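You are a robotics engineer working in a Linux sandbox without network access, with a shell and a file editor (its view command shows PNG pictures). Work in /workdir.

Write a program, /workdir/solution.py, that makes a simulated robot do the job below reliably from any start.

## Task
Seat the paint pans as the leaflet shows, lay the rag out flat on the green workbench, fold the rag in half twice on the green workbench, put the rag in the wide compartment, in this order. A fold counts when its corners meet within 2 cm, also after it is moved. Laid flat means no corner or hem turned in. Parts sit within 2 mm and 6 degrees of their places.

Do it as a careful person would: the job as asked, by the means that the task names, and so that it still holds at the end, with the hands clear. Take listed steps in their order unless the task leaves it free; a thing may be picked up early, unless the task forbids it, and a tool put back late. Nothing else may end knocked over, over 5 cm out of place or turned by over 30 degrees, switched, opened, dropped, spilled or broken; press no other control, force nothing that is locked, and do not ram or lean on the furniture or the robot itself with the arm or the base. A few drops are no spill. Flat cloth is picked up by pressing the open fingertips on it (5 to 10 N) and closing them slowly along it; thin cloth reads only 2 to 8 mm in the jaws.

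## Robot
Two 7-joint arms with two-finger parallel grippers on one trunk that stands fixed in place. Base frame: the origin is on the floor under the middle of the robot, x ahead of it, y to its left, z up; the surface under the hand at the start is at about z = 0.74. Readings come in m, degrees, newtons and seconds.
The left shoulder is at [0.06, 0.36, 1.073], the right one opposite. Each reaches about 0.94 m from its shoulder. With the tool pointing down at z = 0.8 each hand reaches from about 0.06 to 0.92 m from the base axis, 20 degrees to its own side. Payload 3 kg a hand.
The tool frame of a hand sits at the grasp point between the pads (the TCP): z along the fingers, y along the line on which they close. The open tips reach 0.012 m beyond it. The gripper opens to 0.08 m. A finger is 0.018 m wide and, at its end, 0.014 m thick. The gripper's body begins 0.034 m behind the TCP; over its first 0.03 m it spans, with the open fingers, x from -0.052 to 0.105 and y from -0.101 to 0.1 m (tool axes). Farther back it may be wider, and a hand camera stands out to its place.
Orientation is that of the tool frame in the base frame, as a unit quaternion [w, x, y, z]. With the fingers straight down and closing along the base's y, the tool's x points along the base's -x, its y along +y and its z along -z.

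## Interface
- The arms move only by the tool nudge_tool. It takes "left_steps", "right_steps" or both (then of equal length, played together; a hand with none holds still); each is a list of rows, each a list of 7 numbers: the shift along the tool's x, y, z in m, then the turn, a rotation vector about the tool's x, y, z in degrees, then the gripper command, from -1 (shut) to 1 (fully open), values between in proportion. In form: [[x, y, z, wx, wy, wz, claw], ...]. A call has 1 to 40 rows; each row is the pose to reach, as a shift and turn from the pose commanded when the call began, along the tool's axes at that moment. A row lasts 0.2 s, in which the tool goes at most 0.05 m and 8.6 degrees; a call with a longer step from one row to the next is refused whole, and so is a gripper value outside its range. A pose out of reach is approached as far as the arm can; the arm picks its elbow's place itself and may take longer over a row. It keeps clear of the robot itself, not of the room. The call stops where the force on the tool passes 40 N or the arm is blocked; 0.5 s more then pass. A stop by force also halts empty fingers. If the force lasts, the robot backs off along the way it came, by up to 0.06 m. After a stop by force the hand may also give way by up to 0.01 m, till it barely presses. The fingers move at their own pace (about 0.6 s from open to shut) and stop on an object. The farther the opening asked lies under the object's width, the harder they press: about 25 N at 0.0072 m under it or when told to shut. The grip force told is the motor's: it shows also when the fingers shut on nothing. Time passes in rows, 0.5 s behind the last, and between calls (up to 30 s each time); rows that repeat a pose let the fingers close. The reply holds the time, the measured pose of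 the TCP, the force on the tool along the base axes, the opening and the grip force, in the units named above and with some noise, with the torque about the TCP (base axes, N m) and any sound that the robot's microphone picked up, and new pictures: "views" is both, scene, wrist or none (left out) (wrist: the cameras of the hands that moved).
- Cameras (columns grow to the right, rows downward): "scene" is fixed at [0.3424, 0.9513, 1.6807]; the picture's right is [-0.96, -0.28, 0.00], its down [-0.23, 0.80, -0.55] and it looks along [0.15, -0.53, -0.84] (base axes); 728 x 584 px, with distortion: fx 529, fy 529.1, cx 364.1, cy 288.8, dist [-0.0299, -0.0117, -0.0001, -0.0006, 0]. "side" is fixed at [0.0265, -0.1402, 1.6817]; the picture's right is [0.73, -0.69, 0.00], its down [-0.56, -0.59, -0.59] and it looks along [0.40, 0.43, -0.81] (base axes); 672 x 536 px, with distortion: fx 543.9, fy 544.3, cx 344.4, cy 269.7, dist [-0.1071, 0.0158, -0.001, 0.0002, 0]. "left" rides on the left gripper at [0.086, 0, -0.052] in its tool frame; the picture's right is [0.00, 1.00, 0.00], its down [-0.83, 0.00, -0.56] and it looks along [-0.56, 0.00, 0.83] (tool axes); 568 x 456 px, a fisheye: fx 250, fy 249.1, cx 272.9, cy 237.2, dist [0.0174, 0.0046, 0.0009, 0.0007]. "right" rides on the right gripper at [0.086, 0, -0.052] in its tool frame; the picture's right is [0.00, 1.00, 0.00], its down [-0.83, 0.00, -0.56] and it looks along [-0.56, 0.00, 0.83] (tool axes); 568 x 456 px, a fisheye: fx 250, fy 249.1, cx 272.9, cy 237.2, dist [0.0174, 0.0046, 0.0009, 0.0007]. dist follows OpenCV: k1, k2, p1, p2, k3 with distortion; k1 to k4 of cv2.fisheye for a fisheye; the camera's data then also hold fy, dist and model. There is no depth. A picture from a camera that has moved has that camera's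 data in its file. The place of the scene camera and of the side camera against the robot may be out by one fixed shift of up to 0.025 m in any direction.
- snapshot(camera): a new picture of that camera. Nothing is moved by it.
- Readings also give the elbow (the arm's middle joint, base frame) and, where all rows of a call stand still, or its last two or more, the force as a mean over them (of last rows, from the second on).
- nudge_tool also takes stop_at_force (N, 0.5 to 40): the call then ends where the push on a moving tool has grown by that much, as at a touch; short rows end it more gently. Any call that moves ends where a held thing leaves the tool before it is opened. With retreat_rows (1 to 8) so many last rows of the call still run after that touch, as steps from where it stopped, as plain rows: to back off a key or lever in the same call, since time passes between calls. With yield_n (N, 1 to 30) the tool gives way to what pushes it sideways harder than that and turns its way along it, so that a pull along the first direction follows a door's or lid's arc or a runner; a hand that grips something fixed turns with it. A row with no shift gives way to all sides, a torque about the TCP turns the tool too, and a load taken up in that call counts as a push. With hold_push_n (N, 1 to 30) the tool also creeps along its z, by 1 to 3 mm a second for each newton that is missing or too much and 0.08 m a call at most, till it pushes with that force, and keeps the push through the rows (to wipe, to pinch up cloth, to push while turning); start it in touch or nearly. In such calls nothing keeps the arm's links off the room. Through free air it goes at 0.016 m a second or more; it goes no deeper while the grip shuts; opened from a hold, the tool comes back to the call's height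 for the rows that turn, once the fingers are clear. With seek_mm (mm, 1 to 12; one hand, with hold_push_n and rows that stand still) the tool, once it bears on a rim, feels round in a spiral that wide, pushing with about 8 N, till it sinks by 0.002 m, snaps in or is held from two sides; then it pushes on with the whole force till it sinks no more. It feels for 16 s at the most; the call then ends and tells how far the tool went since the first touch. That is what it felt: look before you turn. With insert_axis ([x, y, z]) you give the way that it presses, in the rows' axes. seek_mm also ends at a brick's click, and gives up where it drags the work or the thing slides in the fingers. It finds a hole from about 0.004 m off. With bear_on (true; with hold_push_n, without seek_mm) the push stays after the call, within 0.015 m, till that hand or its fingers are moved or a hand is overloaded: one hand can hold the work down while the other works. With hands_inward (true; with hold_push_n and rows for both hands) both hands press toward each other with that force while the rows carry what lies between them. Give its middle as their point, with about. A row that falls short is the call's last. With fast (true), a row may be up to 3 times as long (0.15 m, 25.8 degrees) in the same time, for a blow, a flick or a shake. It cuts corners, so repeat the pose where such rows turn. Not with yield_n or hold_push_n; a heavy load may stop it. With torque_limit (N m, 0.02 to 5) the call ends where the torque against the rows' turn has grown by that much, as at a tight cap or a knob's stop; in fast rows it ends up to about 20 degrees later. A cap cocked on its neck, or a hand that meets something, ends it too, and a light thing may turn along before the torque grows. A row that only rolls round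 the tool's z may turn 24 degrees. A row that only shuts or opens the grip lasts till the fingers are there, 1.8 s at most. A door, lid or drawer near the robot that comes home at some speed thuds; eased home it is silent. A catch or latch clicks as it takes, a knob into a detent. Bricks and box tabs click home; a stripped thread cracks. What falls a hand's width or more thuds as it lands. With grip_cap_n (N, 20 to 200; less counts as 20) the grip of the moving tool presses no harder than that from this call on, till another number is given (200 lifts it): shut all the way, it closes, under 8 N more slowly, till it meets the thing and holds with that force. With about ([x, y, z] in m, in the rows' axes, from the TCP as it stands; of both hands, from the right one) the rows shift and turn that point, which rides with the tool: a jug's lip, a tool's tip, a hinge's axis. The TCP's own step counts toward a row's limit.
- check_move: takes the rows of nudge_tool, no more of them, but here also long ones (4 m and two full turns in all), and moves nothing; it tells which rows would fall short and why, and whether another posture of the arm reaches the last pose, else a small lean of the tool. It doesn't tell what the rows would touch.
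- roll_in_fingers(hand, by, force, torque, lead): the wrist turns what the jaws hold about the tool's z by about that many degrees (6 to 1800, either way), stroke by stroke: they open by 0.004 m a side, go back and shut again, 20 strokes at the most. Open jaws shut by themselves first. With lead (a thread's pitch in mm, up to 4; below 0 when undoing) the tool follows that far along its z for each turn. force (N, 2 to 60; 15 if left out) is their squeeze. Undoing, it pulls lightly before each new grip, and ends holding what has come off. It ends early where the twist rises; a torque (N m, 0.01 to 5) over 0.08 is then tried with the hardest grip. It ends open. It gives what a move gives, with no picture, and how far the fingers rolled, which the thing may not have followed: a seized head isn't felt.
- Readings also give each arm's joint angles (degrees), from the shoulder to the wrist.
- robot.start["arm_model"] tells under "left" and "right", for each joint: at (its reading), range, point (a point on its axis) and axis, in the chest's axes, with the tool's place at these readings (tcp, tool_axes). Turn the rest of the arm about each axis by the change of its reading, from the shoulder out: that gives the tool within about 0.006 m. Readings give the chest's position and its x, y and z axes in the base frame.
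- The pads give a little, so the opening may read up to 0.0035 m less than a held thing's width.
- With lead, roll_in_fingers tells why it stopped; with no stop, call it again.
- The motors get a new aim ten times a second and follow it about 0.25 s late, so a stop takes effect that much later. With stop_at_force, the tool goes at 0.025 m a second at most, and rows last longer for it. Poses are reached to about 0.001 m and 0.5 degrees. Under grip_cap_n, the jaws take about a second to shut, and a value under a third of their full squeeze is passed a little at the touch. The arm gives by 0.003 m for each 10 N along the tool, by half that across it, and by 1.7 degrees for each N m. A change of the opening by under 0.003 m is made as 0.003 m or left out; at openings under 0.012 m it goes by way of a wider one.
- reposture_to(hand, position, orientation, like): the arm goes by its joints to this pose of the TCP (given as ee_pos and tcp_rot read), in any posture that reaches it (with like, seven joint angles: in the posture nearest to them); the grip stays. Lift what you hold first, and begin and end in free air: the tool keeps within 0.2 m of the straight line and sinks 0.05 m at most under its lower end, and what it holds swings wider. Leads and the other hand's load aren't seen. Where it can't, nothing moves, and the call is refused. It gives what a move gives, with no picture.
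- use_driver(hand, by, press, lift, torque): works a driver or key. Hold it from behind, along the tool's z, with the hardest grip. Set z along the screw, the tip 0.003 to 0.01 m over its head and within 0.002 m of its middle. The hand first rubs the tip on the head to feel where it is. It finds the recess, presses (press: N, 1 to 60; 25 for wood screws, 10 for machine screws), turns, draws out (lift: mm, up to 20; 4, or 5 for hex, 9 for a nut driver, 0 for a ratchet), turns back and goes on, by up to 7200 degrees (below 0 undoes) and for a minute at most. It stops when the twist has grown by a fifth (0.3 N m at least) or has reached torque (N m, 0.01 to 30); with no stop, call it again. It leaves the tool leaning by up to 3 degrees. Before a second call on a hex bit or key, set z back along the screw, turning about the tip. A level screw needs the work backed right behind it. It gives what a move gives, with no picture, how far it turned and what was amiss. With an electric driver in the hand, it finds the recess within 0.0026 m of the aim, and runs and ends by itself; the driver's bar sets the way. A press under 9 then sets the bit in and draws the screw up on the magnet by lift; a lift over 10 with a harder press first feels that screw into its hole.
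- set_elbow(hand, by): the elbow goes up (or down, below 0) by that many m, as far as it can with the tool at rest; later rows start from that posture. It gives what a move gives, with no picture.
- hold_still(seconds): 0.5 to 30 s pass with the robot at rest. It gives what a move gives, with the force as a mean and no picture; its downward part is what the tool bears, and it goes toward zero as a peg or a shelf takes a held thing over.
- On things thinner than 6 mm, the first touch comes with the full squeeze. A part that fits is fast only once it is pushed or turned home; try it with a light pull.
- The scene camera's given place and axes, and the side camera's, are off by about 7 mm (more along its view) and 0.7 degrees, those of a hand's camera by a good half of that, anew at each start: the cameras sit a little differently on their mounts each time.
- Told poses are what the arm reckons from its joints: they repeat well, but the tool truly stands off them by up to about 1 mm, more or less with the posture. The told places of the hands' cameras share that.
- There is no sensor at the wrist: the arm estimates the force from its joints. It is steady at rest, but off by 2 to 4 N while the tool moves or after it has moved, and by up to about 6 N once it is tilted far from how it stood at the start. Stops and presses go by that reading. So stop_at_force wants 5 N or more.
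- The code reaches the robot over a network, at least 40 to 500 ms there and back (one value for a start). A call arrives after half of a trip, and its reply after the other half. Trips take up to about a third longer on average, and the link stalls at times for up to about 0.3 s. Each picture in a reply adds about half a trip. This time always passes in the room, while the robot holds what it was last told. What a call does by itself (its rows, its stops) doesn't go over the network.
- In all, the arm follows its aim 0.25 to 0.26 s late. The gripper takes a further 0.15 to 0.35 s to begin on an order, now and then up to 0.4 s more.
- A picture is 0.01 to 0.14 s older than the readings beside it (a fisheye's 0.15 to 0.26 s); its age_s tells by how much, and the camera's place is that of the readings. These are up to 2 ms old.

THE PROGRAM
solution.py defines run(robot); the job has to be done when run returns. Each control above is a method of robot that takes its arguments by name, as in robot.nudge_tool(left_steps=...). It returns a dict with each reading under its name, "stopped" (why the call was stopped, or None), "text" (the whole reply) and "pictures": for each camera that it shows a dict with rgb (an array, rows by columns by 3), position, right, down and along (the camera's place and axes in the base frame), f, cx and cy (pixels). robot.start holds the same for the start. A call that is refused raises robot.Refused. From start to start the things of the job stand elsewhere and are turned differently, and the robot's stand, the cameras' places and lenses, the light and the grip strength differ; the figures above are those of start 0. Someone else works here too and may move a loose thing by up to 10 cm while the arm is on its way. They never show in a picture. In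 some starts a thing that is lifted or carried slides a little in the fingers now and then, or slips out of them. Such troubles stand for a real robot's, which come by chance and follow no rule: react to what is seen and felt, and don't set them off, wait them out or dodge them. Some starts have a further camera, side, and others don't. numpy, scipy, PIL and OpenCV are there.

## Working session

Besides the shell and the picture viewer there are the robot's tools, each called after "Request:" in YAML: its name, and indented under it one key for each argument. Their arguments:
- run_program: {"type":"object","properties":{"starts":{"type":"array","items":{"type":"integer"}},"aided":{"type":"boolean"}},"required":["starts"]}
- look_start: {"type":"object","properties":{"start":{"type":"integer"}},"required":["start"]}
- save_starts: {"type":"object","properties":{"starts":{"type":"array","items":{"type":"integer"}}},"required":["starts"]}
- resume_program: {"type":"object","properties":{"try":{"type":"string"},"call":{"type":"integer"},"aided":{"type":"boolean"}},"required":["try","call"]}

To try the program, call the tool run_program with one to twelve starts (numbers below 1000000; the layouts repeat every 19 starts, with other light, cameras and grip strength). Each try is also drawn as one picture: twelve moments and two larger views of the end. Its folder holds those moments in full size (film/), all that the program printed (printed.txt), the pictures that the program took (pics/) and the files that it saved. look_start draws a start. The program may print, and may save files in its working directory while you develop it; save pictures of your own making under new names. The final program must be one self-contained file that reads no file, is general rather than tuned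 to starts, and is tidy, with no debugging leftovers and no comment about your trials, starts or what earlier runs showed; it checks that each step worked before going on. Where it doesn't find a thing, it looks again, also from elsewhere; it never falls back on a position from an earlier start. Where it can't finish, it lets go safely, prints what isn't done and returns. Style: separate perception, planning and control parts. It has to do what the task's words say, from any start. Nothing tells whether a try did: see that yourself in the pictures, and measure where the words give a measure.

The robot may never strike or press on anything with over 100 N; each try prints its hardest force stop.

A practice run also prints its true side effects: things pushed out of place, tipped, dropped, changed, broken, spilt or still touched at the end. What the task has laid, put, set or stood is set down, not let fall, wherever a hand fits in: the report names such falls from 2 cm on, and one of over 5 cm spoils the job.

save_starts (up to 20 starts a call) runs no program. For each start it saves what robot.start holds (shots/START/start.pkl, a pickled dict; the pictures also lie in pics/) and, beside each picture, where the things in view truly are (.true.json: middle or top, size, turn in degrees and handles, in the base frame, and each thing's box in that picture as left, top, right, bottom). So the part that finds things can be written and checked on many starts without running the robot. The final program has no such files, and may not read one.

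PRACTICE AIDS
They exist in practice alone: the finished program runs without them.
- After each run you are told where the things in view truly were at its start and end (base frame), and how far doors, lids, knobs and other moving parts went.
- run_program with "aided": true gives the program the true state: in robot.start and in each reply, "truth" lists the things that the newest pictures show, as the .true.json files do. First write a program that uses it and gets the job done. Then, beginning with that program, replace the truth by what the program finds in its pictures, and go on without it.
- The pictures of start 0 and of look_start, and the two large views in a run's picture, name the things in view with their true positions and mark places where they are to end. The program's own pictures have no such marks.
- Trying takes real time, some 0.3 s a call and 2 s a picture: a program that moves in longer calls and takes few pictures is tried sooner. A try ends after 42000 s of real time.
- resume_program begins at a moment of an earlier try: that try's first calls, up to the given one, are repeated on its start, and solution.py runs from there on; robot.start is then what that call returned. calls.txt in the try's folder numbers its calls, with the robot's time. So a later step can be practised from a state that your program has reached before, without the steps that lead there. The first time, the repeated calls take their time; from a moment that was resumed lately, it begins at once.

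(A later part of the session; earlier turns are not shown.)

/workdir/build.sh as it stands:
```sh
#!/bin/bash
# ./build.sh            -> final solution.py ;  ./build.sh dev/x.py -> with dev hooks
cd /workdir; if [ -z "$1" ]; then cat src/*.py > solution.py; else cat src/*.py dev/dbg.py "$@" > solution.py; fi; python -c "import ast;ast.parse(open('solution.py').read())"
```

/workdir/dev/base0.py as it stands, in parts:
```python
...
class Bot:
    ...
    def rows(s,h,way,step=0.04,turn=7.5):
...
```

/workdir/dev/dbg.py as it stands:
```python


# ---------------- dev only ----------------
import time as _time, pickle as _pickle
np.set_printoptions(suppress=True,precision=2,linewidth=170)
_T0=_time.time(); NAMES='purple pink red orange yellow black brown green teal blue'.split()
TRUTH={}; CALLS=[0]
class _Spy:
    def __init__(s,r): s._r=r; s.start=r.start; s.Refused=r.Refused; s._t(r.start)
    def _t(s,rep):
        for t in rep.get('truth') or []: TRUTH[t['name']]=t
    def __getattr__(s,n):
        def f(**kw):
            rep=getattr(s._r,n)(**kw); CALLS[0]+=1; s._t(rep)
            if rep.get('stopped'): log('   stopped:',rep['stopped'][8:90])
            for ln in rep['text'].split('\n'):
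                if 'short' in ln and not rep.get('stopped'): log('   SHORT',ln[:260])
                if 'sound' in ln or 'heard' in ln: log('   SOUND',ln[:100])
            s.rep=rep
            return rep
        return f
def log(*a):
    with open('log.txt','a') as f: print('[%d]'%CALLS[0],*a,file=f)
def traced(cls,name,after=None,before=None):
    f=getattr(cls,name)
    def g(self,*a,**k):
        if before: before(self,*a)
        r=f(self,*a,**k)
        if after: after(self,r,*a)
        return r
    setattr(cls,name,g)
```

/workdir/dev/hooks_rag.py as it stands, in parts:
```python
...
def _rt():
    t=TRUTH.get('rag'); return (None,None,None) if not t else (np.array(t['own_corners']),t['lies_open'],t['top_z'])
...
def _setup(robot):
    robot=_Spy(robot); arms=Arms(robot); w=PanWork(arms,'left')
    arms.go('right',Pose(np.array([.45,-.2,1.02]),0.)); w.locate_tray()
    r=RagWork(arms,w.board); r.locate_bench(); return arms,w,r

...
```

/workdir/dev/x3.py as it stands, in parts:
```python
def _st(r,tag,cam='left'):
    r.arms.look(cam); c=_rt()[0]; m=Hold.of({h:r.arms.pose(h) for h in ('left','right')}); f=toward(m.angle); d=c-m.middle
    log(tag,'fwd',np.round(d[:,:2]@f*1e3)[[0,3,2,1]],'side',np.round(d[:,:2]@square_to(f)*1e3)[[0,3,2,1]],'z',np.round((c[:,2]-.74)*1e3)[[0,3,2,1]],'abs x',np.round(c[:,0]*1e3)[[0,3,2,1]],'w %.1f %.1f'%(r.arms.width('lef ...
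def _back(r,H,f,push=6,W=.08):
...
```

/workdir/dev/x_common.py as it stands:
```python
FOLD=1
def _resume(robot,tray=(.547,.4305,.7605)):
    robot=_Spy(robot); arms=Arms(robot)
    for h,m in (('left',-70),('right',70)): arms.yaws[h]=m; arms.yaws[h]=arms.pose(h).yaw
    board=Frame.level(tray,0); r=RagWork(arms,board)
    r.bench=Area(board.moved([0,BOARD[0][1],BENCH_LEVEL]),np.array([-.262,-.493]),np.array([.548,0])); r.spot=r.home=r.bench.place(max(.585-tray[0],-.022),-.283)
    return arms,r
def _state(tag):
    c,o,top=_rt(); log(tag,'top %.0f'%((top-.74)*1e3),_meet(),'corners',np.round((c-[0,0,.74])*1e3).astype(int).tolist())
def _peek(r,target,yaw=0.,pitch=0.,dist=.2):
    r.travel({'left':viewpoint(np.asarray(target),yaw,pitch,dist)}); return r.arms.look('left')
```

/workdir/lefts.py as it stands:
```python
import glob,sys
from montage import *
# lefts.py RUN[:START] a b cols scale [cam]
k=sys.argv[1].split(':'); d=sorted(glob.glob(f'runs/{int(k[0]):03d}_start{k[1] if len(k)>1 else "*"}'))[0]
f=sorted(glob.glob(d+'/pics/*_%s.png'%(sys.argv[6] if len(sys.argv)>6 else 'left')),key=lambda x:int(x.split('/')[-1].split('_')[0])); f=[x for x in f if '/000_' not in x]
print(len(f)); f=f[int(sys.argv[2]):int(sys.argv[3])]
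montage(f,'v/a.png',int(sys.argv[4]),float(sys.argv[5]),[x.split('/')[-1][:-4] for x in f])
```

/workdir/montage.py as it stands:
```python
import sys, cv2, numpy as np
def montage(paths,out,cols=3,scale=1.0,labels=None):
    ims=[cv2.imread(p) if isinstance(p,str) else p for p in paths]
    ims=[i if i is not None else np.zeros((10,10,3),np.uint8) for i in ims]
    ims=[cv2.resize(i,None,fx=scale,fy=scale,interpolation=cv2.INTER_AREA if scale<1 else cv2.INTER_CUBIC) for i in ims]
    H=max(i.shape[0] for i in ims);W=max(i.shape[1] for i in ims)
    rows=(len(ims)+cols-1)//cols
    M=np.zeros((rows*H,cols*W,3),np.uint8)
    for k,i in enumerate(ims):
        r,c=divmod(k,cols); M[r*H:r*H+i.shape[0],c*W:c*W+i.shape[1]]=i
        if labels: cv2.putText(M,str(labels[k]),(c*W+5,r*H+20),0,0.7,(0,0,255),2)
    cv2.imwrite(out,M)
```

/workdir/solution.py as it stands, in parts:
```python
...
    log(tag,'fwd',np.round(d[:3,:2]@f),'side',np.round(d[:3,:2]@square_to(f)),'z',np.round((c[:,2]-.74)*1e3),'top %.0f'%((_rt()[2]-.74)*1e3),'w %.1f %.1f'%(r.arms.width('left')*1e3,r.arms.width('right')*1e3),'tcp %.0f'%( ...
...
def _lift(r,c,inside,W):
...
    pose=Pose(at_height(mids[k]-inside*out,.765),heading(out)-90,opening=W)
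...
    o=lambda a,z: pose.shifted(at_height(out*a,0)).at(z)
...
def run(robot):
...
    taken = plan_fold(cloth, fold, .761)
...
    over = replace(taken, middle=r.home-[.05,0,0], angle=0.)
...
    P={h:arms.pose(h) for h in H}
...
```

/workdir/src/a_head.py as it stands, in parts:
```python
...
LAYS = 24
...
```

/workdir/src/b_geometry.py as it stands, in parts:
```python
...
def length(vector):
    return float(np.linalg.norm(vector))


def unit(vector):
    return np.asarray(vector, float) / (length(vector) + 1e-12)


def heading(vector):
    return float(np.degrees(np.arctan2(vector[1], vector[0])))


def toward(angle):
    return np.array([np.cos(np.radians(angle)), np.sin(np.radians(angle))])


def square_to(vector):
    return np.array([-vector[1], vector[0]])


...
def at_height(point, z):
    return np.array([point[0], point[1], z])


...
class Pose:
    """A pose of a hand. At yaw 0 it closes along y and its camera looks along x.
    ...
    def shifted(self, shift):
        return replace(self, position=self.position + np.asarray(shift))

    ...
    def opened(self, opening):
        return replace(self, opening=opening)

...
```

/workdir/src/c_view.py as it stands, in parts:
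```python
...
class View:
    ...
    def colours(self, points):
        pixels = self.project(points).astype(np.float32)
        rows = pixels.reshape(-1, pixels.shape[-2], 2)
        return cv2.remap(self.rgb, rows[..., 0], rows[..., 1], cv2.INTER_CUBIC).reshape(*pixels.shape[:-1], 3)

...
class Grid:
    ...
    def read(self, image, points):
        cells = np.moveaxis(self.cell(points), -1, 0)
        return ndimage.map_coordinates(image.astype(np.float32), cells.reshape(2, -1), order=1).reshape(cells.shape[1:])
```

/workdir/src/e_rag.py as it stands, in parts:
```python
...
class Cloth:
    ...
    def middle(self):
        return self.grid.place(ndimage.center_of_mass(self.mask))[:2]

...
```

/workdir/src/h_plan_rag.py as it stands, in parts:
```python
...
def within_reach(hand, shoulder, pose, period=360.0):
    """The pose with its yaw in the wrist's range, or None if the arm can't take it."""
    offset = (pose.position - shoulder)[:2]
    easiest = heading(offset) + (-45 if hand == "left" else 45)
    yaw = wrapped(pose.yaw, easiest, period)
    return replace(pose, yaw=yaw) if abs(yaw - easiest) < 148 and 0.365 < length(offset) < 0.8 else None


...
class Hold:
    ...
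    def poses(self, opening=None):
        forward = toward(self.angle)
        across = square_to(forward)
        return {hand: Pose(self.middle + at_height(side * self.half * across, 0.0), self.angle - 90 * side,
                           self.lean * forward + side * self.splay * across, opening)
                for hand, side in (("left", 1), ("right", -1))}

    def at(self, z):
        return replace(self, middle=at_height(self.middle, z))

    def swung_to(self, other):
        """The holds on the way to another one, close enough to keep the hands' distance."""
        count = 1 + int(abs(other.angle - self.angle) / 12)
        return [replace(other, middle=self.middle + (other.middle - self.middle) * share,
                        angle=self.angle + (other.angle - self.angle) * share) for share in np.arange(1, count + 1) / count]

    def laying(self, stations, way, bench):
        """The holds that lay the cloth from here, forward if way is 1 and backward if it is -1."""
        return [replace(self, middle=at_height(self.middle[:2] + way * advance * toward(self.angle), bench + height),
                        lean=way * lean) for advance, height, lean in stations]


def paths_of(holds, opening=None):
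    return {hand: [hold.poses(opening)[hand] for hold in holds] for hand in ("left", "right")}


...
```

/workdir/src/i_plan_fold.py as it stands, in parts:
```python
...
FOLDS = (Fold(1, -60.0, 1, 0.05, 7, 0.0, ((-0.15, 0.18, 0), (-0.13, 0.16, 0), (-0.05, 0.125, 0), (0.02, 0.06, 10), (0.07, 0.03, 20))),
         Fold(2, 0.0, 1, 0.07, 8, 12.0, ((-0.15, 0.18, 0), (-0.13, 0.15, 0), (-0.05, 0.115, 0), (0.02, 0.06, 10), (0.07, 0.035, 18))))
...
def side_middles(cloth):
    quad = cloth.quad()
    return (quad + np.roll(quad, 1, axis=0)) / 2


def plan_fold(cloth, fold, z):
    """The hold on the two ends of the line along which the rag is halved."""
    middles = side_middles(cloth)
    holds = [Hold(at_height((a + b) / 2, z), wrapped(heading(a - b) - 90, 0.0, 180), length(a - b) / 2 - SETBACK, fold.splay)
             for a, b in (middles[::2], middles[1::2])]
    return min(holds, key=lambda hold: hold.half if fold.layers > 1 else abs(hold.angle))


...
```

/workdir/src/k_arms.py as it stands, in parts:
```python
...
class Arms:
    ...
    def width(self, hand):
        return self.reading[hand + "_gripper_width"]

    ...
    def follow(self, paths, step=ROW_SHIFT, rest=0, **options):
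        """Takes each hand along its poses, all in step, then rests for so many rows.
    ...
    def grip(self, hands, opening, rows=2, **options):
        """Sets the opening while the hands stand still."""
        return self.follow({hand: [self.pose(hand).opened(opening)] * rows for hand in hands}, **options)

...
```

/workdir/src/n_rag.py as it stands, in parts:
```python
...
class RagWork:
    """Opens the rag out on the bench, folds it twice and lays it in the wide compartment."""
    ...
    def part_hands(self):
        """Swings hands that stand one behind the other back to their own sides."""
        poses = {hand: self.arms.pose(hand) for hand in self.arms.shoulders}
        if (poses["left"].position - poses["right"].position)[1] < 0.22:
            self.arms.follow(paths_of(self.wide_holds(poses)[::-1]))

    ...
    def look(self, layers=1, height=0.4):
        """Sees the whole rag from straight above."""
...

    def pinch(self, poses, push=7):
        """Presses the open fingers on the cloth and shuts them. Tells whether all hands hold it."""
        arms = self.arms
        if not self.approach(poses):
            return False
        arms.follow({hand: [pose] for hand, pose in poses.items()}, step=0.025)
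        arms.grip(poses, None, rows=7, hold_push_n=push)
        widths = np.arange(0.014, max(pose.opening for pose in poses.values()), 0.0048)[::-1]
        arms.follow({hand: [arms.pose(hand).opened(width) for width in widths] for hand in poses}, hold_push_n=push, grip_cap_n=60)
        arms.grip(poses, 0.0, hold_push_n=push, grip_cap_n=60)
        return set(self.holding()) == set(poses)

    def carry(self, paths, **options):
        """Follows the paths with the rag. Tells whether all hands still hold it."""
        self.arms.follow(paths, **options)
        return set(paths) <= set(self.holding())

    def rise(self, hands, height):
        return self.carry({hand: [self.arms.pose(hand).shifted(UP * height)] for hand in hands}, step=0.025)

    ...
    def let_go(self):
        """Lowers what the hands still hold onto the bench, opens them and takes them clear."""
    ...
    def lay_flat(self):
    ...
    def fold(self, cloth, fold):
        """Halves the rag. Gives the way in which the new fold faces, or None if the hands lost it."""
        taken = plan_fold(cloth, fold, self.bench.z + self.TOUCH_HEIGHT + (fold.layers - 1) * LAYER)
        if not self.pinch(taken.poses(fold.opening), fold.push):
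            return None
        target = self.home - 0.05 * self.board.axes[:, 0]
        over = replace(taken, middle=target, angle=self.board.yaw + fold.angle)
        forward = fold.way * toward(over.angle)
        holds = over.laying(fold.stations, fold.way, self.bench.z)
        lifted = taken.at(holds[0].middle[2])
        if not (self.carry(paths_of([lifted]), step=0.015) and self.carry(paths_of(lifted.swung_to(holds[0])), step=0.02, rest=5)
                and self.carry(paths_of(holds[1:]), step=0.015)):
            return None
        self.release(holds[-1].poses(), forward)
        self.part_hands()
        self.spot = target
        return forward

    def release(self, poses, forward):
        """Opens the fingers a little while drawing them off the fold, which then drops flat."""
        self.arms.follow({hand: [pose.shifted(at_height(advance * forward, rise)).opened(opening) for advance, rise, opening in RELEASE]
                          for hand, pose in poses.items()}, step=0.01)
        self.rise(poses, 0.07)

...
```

```bash
cd /workdir; cut -c1-200 runs/034_start1/log.txt; python lefts.py 34 2 20 4 .7
```

```text
[2] look 0 size 0.51 sides [318 160 320 156]  open 0.52 0.751 d01 316 d32 312 d03 7 d12 4 d02 318 d13 310 t 316.2
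[8]   pinch True l [618 117 761] y-60 w4.2 z756 r [675  19 761] y120 w3.8 z756  c3@35 c0@137
[9] pinched fwd [  15.   14. -265. -265.] side [76. 77. 81. 78.] z [1. 2. 3. 1.] abs x [621. 620. 378. 380.] w 4.2 3.8
[12] hang fwd [  8.   9. -10.  -9.] side [77. 74. 76. 74.] z [265. 267.  11.  10.] abs x [662. 663. 644. 645.] w 4.2 2.1
[14] back fwd [ 22.  20. 242. 248.] side [77. 74. 74. 65.] z [59. 63.  1.  7.] abs x [398. 396. 618. 624.] w 4.0 2.1
[16] over fwd [-1.  4. 63. 69.] side [75. 74. 75. 66.] z [55. 65.  1.  7.] abs x [554. 559. 618. 624.] w 4.0 2.1
[18] down fwd [-14.   1.  19.  25.] side [75. 74. 75. 67.] z [4. 1. 1. 4.] abs x [585. 600. 618. 624.] w 4.0 2.1
[23] look 1 size 0.24 sides [161 137 163 156]  open 0.24 0.77 d01 46 d32 9 d03 49 d12 9 d02 40 d13 8 t 367.5
[23] == fold2 top 30 d01 46 d32 9 d03 49 d12 9 d02 40 d13 8 corners [[516, 88, 5], [561, 79, 1], [556, 87, 1], [565, 86, 1]]
[31]   pinch True l [516  17 765] y-94 w6.3 z756  c0@71
[33] lifted top 158 d01 147 d32 133 d03 25 d12 10 d02 145 d13 134 corners [[466, 71, 111], [565, 78, 3], [560, 86, 1], [491, 71, 114]]
[35] down top 45 d01 17 d32 28 d03 28 d12 10 d02 18 d13 18 corners [[551, 71, 4], [566, 78, 3], [560, 86, 1], [578, 65, 1]]
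[40] look 2 size 0.23 sides [164 148 159 169]  open 0.24 0.774 d01 14 d32 30 d03 26 d12 10 d02 14 d13 21 t 405.4
[40] == carried top 34 d01 14 d32 30 d03 26 d12 10 d02 14 d13 21 corners [[540, 76, 4], [554, 78, 3], [549, 86, 1], [557, 57, 1]]
13
```

View /workdir/v/a.png

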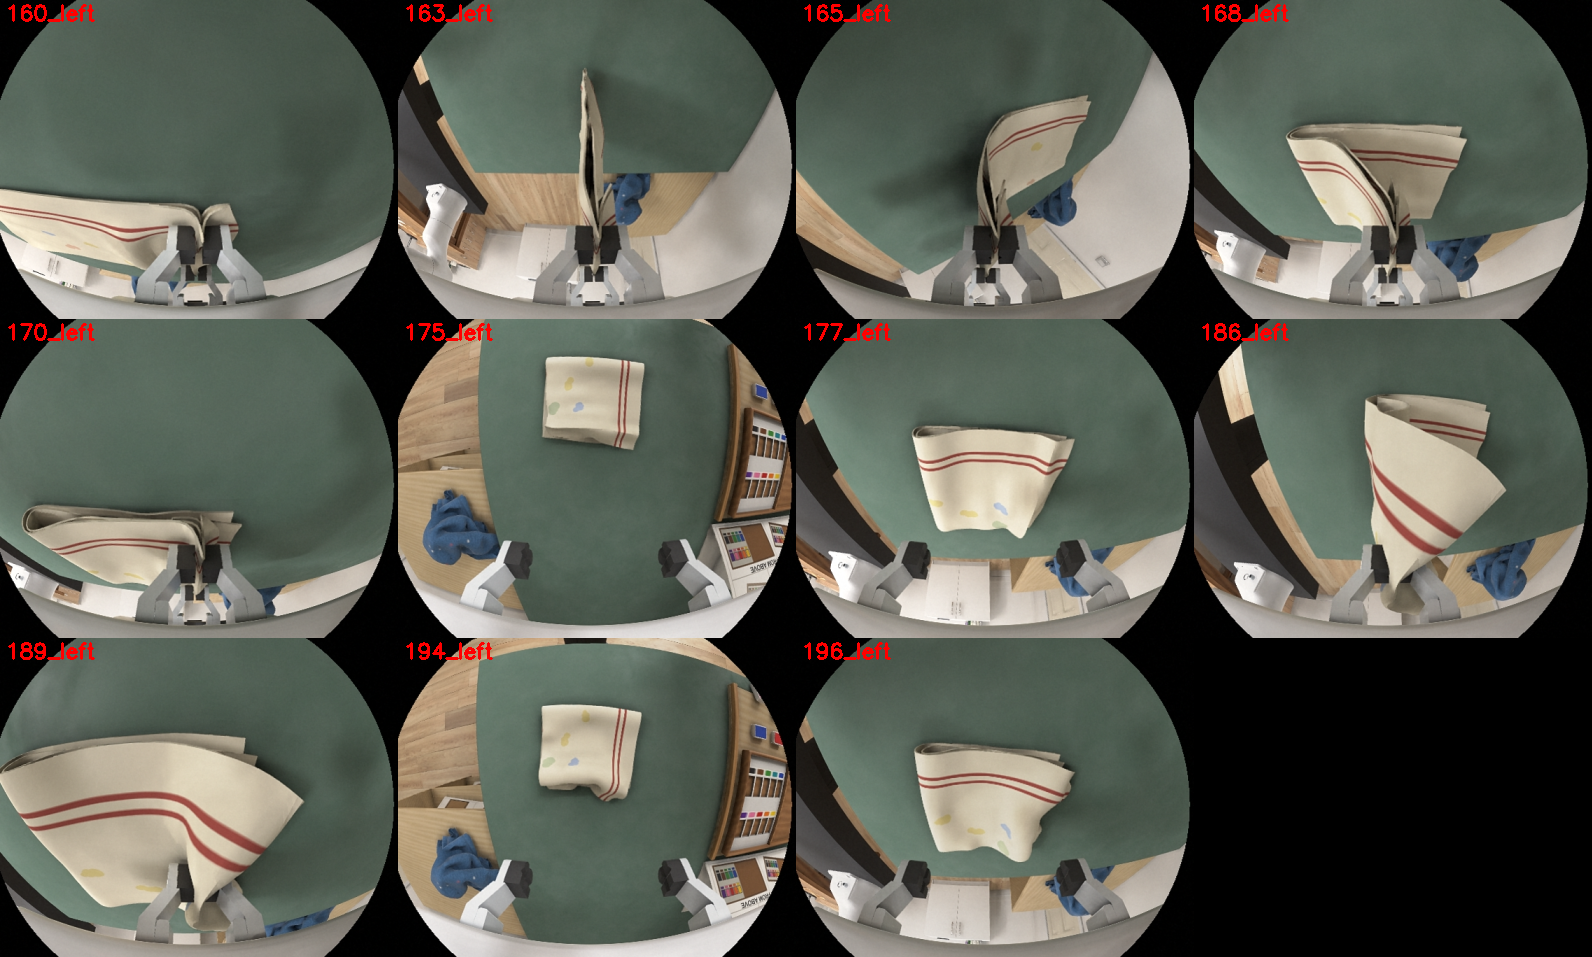

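```bash
cd /workdir
cat > dev/x4.py <<'E'
def _st(r,tag,f,cam='left'):
    r.arms.look(cam); c=_rt()[0][[0,3,2,1]]; d=(c-c[3])*1e3
    log(tag,'fwd',np.round(d[:3,:2]@f),'side',np.round(d[:3,:2]@square_to(f)),'z',np.round((c[:,2]-.74)*1e3),'top %.0f'%((_rt()[2]-.74)*1e3),'w %.1f %.1f'%(r.arms.width('left')*1e3,r.arms.width('right')*1e3),'tcp %.0f'%(r.arms.pose('left').position[2]*1e3-740))
def _drag(r,H,f,d,push=5):
    arms=r.arms; arms.grip(H,None,rows=6,hold_push_n=push)
    arms.follow({h:[arms.pose(h).shifted(at_height(f*d,0))] for h in H},step=.005,rest=1,hold_push_n=push)
def _lift(r,c,inside,W):
    arms=r.arms; mids=side_middles(c); k=int(np.argmax(mids@toward(0))); out=unit(mids[k]-mids[k-2]); H=['left']
    pose=Pose(at_height(mids[k]-inside*out,.765),heading(out)-90,opening=W)
    r.pinch({'left':pose},9); pose=pose.opened(None); _st(r,'c pinched',out)
    o=lambda a,z: pose.shifted(at_height(out*a,0)).at(z)
    r.carry({'left':[o(0,.79),o(-.11,.89)]},step=.012,rest=3); _st(r,'c hang',out)
    r.carry({'left':[o(-.11,.865),o(-.085,.835),o(-.05,.795),o(-.03,.767)]},step=.008); _st(r,'c down',out)
    _drag(r,H,out,.02); _st(r,'c dragged',out)
    p=replace(arms.pose('left'),lean=4*out)
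    arms.follow({'left':[p.shifted(at_height(out*(w-.006)/2,0)).opened(w) for w in np.linspace(.012,.08,15)]},rest=2,hold_push_n=5)
    r.rise(H,.06); c=r.look(4,.3); _st(r,'== carried',out); _peek(r,at_height(c.middle,.745),-90,-10); return c
def run(robot):
    arms,r=_resume(robot); r.spot=r.home-[.05,0,0]; cloth=r.look(2); fold=FOLDS[1]; self=r; W=.06; H=['left','right']; f=toward(0)
    taken = plan_fold(cloth, fold, .761)
    self.pinch(taken.poses(W), 8); _st(r,'pinched',toward(taken.angle))
    over = replace(taken, middle=r.home-[.05,0,0], angle=0.)
    holds = over.laying(((-0.15, 0.18, 0), (-0.13, 0.15, 0), (-0.06, 0.115, 0), (0.0, 0.06, 0), (0.02, 0.026, 0)), 1, self.bench.z)
    self.carry(paths_of([taken.at(.92)]), step=0.015); self.carry(paths_of(taken.at(.92).swung_to(holds[0])), step=0.02, rest=5); _st(r,'hang',f)
    self.carry(paths_of(holds[1:]), step=0.012,rest=1); _st(r,'down',f)
    _drag(r,H,f,.015); _st(r,'dragged 15',f); _drag(r,H,f,.02); _st(r,'dragged 35',f)
    P={h:arms.pose(h) for h in H}
    arms.follow({h:[P[h].shifted([a,0,z]).opened(w) for a,z,w in ((0,.005,None),(.006,.005,.02),(.012,.005,.03),(.016,.005,.04),(.085,.005,.04),(.09,.06,.04))] for h in H},step=.008)
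    r.spot=r.home-[.05,0,0]; c=r.look(4,.3); _st(r,'== fold2',f); _peek(r,at_height(c.middle,.745),-90,-10)
    c=_lift(r,c,.047,.07)
E
./build.sh dev/hooks_rag.py dev/x_common.py dev/x4.py
```

```text
(no output)
```

Request:
resume_program:
  try: "031_start1"
  call: 116
  aided: true

```text
start 1: the program ran to its end; ended at 408 s after 47 calls; force stops 0; side effects: none; picture: runs/035_start1/film.png
truly, at the start (base frame, m): yellow paint pan middle [0.408, 0.63, 0.756], turned 1.0 degrees; orange paint pan middle [0.33, 0.54, 0.756], turned 36.0 degrees; red paint pan middle [0.408, 0.466, 0.756], turned 0.0 degrees; pink paint pan middle [0.315, 0.387, 0.755], turned 90.0 degrees; purple paint pan middle [0.321, 0.699, 0.756], turned -43.0 degrees; blue paint pan middle [0.408, 0.384, 0.756], turned 3.0 degrees; teal paint pan middle [0.408, 0.548, 0.756], turned -3.0 degrees; green paint pan middle [0.345, 0.466, 0.756], turned -1.0 degrees; brown paint pan middle [0.345, 0.63, 0.756], turned 0.0 degrees; black paint pan middle [0.377, 0.76, 0.756], turned 108.0 degrees; rag middle [0.515, 0.011, 0.767], its own corners [[0.563, 0.024, 0.741], [0.497, 0.104, 0.741], [0.566, 0.063, 0.797], [0.497, -0.11, 0.741]], 21% lying open; green workbench top [0.707, 0.518, 0.74], turned 90.0 degrees; wide compartment top [0.577, 0.641, 0.755], turned 90.0 degrees; paint board middle [0.515, 0.548, 0.75], turned -90.0 degrees; sketch box middle [0.577, 0.548, 0.761], turned -90.0 degrees
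truly, at the end (base frame, m): yellow paint pan middle [0.408, 0.63, 0.756], turned 1.0 degrees; orange paint pan middle [0.33, 0.54, 0.756], turned 36.0 degrees; red paint pan middle [0.408, 0.466, 0.756], turned 0.0 degrees; pink paint pan middle [0.315, 0.387, 0.755], turned 90.0 degrees; purple paint pan middle [0.321, 0.699, 0.756], turned -43.0 degrees; blue paint pan middle [0.408, 0.384, 0.756], turned 3.0 degrees; teal paint pan middle [0.408, 0.548, 0.756], turned -3.0 degrees; green paint pan middle [0.345, 0.466, 0.756], turned -1.0 degrees; brown paint pan middle [0.345, 0.63, 0.756], turned 0.0 degrees; black paint pan middle [0.377, 0.76, 0.756], turned 108.0 degrees; rag middle [0.559, 0.003, 0.749], its own corners [[0.476, 0.038, 0.743], [0.438, 0.008, 0.741], [0.496, 0.103, 0.741], [0.513, 0.066, 0.744]], 31% lying open; green workbench top [0.707, 0.518, 0.74], turned 90.0 degrees; wide compartment top [0.577, 0.641, 0.755], turned 90.0 degrees; blue t-shirt middle [0.765, -0.329, 0.735], its own corners (two of the hem, then the upper outer ends) [[0.77, -0.248, 0.702], [0.788, -0.324, 0.701], [0.667, -0.345, 0.701], [0.838, -0.268, 0.703]], the middle of its top edge [0.712, -0.421, 0.702], 17% lying open
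solution.py:520: RuntimeWarning: divide by zero encountered in divide
  return (2 * image[..., 0] - image[..., 1] - image[..., 2]) / (image.sum(-1) + 10)
solution.py:589: RuntimeWarning: divide by zero encountered in divide
  red = (image[..., 0] - image[..., 1]) / (image.sum(-1) + 10)
```

```bash
cd /workdir; cut -c1-170 runs/035_start1/log.txt; python lefts.py 35 2 20 5 .6
```

```text
[2] look 0 size 0.51 sides [318 160 320 156]  open 0.52 0.751 d01 316 d32 312 d03 7 d12 4 d02 318 d13 310 t 316.2
[8]   pinch True l [511  58 761] y-60 w11.1 z756 r [568 -40 761] y120 w3.2 z756  c3@151 c3@200
[9] pinched fwd [271. 262.   0.] side [-8. -5.  2.] z [1. 2. 3. 1.] top 22 w 11.1 3.2 tcp 16
[12] hang fwd [31. 39. 31.] side [22. 66. 77.] z [ 6. 47. 26.  1.] top 183 w 10.9 2.9 tcp 181
[14] down fwd [42. 77. 45.] side [11. 61. 71.] z [1. 4. 1. 1.] top 42 w 10.9 3.2 tcp 26
[17] dragged 15 fwd [40. 72. 47.] side [ 6. 52. 65.] z [1. 5. 1. 1.] top 34 w 11.1 3.2 tcp 17
[20] dragged 35 fwd [39. 71. 46.] side [ 6. 52. 65.] z [1. 5. 1. 1.] top 33 w 11.1 3.2 tcp 17
[23] look 1 size 0.31 sides [120 177 144 219]  open 0.32 0.765 d01 40 d32 26 d03 56 d12 103 d02 77 d13 89 t 358.4
[24] == fold2 fwd [40. 72. 68.] side [ 6. 52. 78.] z [1. 3. 1. 1.] top 25 w 80.0 40.1 tcp 226
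[31]    stopped: in row 12 (left hand): the held thing left the tool; the commanded pose is now the
[32]   pinch True l [586   4 765] y-86 w5.0 z756  c3@125
[33] c pinched fwd [37. 77. 73.] side [ 3. 43. 63.] z [2. 4. 1. 1.] top 33 w 5.0 40.1 tcp 16
[35] c hang fwd [20. 46. 38.] side [35. 50. 74.] z [27. 46. 50.  1.] top 162 w 4.4 40.1 tcp 146
[37] c down fwd [35. 75. 62.] side [26. 46. 62.] z [5. 8. 1. 1.] top 44 w 4.4 40.1 tcp 28
[40] c dragged fwd [38. 78. 65.] side [31. 50. 86.] z [5. 8. 1. 1.] top 41 w 4.4 40.1 tcp 17
[44] look 2 size 0.30 sides [136 155 142 213]  open 0.31 0.776 d01 48 d32 41 d03 46 d12 111 d02 68 d13 95 t 403.5
[45] == carried fwd [40. 79. 64.] side [27. 53. 91.] z [3. 4. 1. 1.] top 36 w 80.0 40.1 tcp 226
17
```

View /workdir/v/a.png

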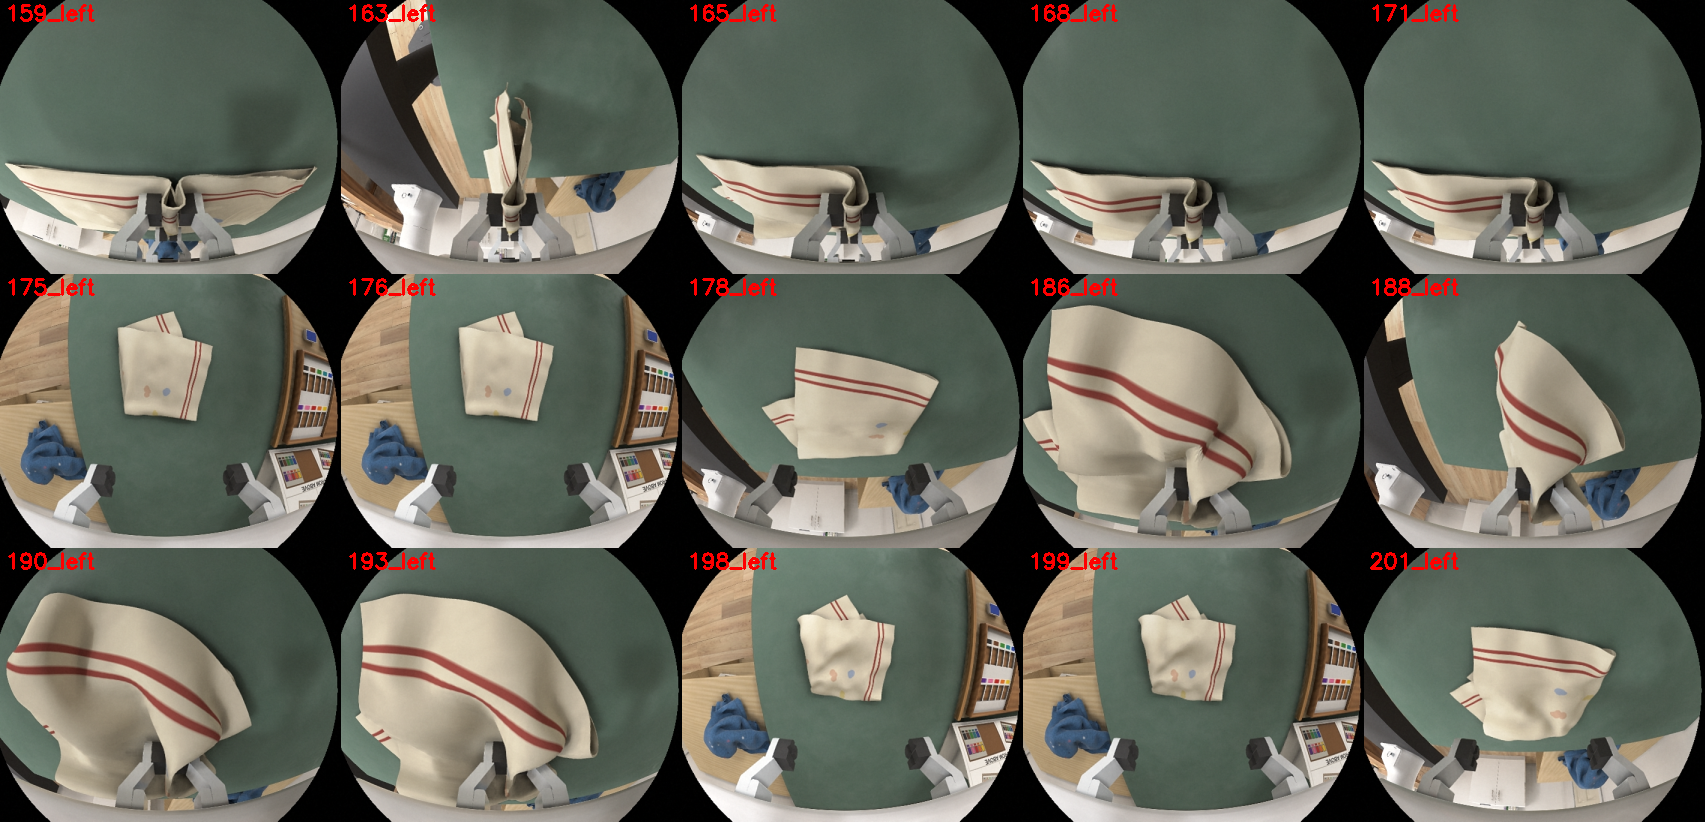

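```bash
cd /workdir
python - <<'E'
p='/workdir/src/c_view.py'; s=open(p).read()
s=s.replace("        return cv2.remap(self.rgb, rows[..., 0], rows[..., 1], cv2.INTER_CUBIC).reshape(*pixels.shape[:-1], 3)","        colours = cv2.remap(self.rgb, rows[..., 0], rows[..., 1], cv2.INTER_CUBIC)\n        return np.maximum(colours, 0.0).reshape(*pixels.shape[:-1], 3)")
open(p,'w').write(s)
p='/workdir/src/n_rag.py'; s=open(p).read()
s=s.replace("def pinch(self, poses, push=7):","def pinch(self, poses, push=7, slowly=False):")
s=s.replace('''        widths = np.arange(0.014, max(pose.opening for pose in poses.values()), 0.0048)[::-1]
        arms.follow(''','''        if slowly:
            widths = np.arange(0.014, max(pose.opening for pose in poses.values()), 0.0048)[::-1]
            arms.follow(''')
s=s.replace("target = self.home - 0.05 * self.board.axes[:, 0]","target = self.home + self.board.axes @ [-0.06, 0.02, 0.0]")
open(p,'w').write(s)
E
cat > dev/x_fold.py <<'E'
FOLD=1; LAYS=8
_ORD=[0,3,2,1]
def _order(r,f):
    "stack order bottom..top after a hanging fold laid toward f, from the strip state"
    c=_rt()[0]; lead=np.argsort(-(c[:,:2]@f)); a,b=lead[:2],lead[2:]
    a=sorted(a,key=lambda k:-(k in _TOP)); b=sorted(b,key=lambda k:k in _TOP); _ORD[:]=a+b
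_TOP=[]
def _st(r,tag,f,look=True):
    if look: r.arms.look('left')
    c=_rt()[0][_ORD]; d=(c-c[3])*1e3; worst=max(length(a-b) for a in d for b in d)
    log(tag,'worst %.0f'%worst,'fwd',np.round(d[:3,:2]@f).astype(int),'side',np.round(d[:3,:2]@square_to(f)).astype(int),'z',np.round((c[:,2]-.74)*1e3).astype(int),'top %.0f'%((_rt()[2]-.74)*1e3),'w %.1f %.1f'%(r.arms.width('left')*1e3,r.arms.width('right')*1e3))
def _unpinch(r,H,W,f=np.zeros(2),lean=0,push=6):
    arms=r.arms; arms.grip(H,None,rows=6,hold_push_n=push); P={h:arms.pose(h) for h in H}
    arms.follow({h:[replace(P[h],lean=P[h].lean+lean*f).shifted(at_height(f*(w-.006)/2,0)).opened(w) for w in np.linspace(.012,W,int(W/.005))] for h in H},rest=2,hold_push_n=push)
    r.rise(H,.06)
def _flat_and_fold1(r):
    try: c=r.lay_flat()
    except Unfinished as e: log('NOT FLAT'); c=r.look()
    t=plan_fold(c,FOLDS[0],0); _TOP[:]=np.argsort(_rt()[0][:,:2]@toward(t.angle))[:2]
    f=r.fold(c,FOLDS[0])
    if f is None: log('LOST in fold 1'); r.let_go(); return None
    c=r.look(2); T=_rt()[0]; d=[min((T[k]-T[j] for j in _TOP),key=length)*1e3 for k in range(4) if k not in _TOP]
    log('== fold1',[(int(x[:2]@f),int(x[:2]@square_to(f))) for x in d],'top %.0f'%((_rt()[2]-.74)*1e3)); return c
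def _carry(r,c,kind):
    arms=r.arms; mids=side_middles(c); H=['left']; f=toward(0)
    k=int(np.argmax(mids@(f*(-1 if kind=='O2' else 1)))); out=unit(mids[k]-mids[k-2])
    inside={'scoop':.034,'centre':length(mids[k]-mids[k-2])/2,'O2':.054,'F2':.054}[kind]
    pose=within_reach('left',arms.shoulders['left'],Pose(at_height(mids[k]-inside*out,.765),heading(out)-90,opening=.08),180)
    r.pinch({'left':pose},9); w=arms.width('left'); pose=pose.opened(None)
    o=lambda a,z: pose.shifted(at_height(out*a,0)).at(z)
    if kind=='centre':
        r.carry({'left':[o(0,.86)]},step=.012,rest=5); r.carry({'left':[o(0,.767)]},step=.008); _unpinch(r,H,.08)
    else:
        r.carry({'left':[o(0,.79),o(-.09,.89)]},step=.012,rest=5); r.carry({'left':[o(-.085,.865),o(-.06,.835),o(-.02,.795),o(0,.767)]},step=.008); _unpinch(r,H,.08,out,4)
    c=r.look(4,.3); _st(r,'== carry %s %.1f'%(kind,w*1e3),f,False); return c
E
cat > dev/b1.py <<'E'
_pp=RagWork.pinch
def run(robot):
    arms,w,r=_setup(robot); v=int(abs(TRUTH['rag']['centre'][0])*1e3+abs(TRUTH['rag']['centre'][1])*1e3); H=['left','right']; f=toward(0)
    if v%2: RagWork.pinch=lambda s,poses,push=7,slowly=False: _pp(s,poses,push,poses.get('left',poses.get('right')).opening==.043)
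    log('variant',v%2,v%3)
    c=_flat_and_fold1(r)
    if c is None: return
    fold=FOLDS[1]
    for k in range(4):
        taken=plan_fold(c,fold,.761); _order(r,toward(taken.angle)); T=_rt()[0][_ORD]; a=(T[:,:2]-taken.middle[:2])@toward(taken.angle)*1e3
        r.pinch(taken.poses(.08),8); log('== reach',np.round(a).astype(int),'w %.1f %.1f'%(arms.width('left')*1e3,arms.width('right')*1e3))
        if all(.0038<arms.width(h)<.0062 for h in H): break
        _unpinch(r,H,.08); r.part_hands(); c=r.look(2)
    else: return
    over=replace(taken,middle=r.spot,angle=0.); holds=over.laying(((-.15,.18,0),(-.135,.152,5),(-.055,.118,20),(.02,.075,35),(.075,.05,35)),1,.74)
    r.carry(paths_of([taken.at(.92)]),step=.015); r.carry(paths_of(taken.at(.92).swung_to(holds[0])),step=.02,rest=5); _st(r,'== hang',f)
    r.carry(paths_of(holds[1:]),step=.015); r.release(holds[-1].poses(),f)
    c=r.look(4,.3); _st(r,'== fold2',f,False); _peek(r,at_height(c.middle,.745),-90,-10)
    K=['scoop','centre','O2']
    for kind in (K*2)[v%3:v%3+2]: c=_carry(r,c,kind)
E
./build.sh dev/hooks_rag.py dev/x_common.py dev/x_fold.py dev/b1.py
```

```text
(no output)
```

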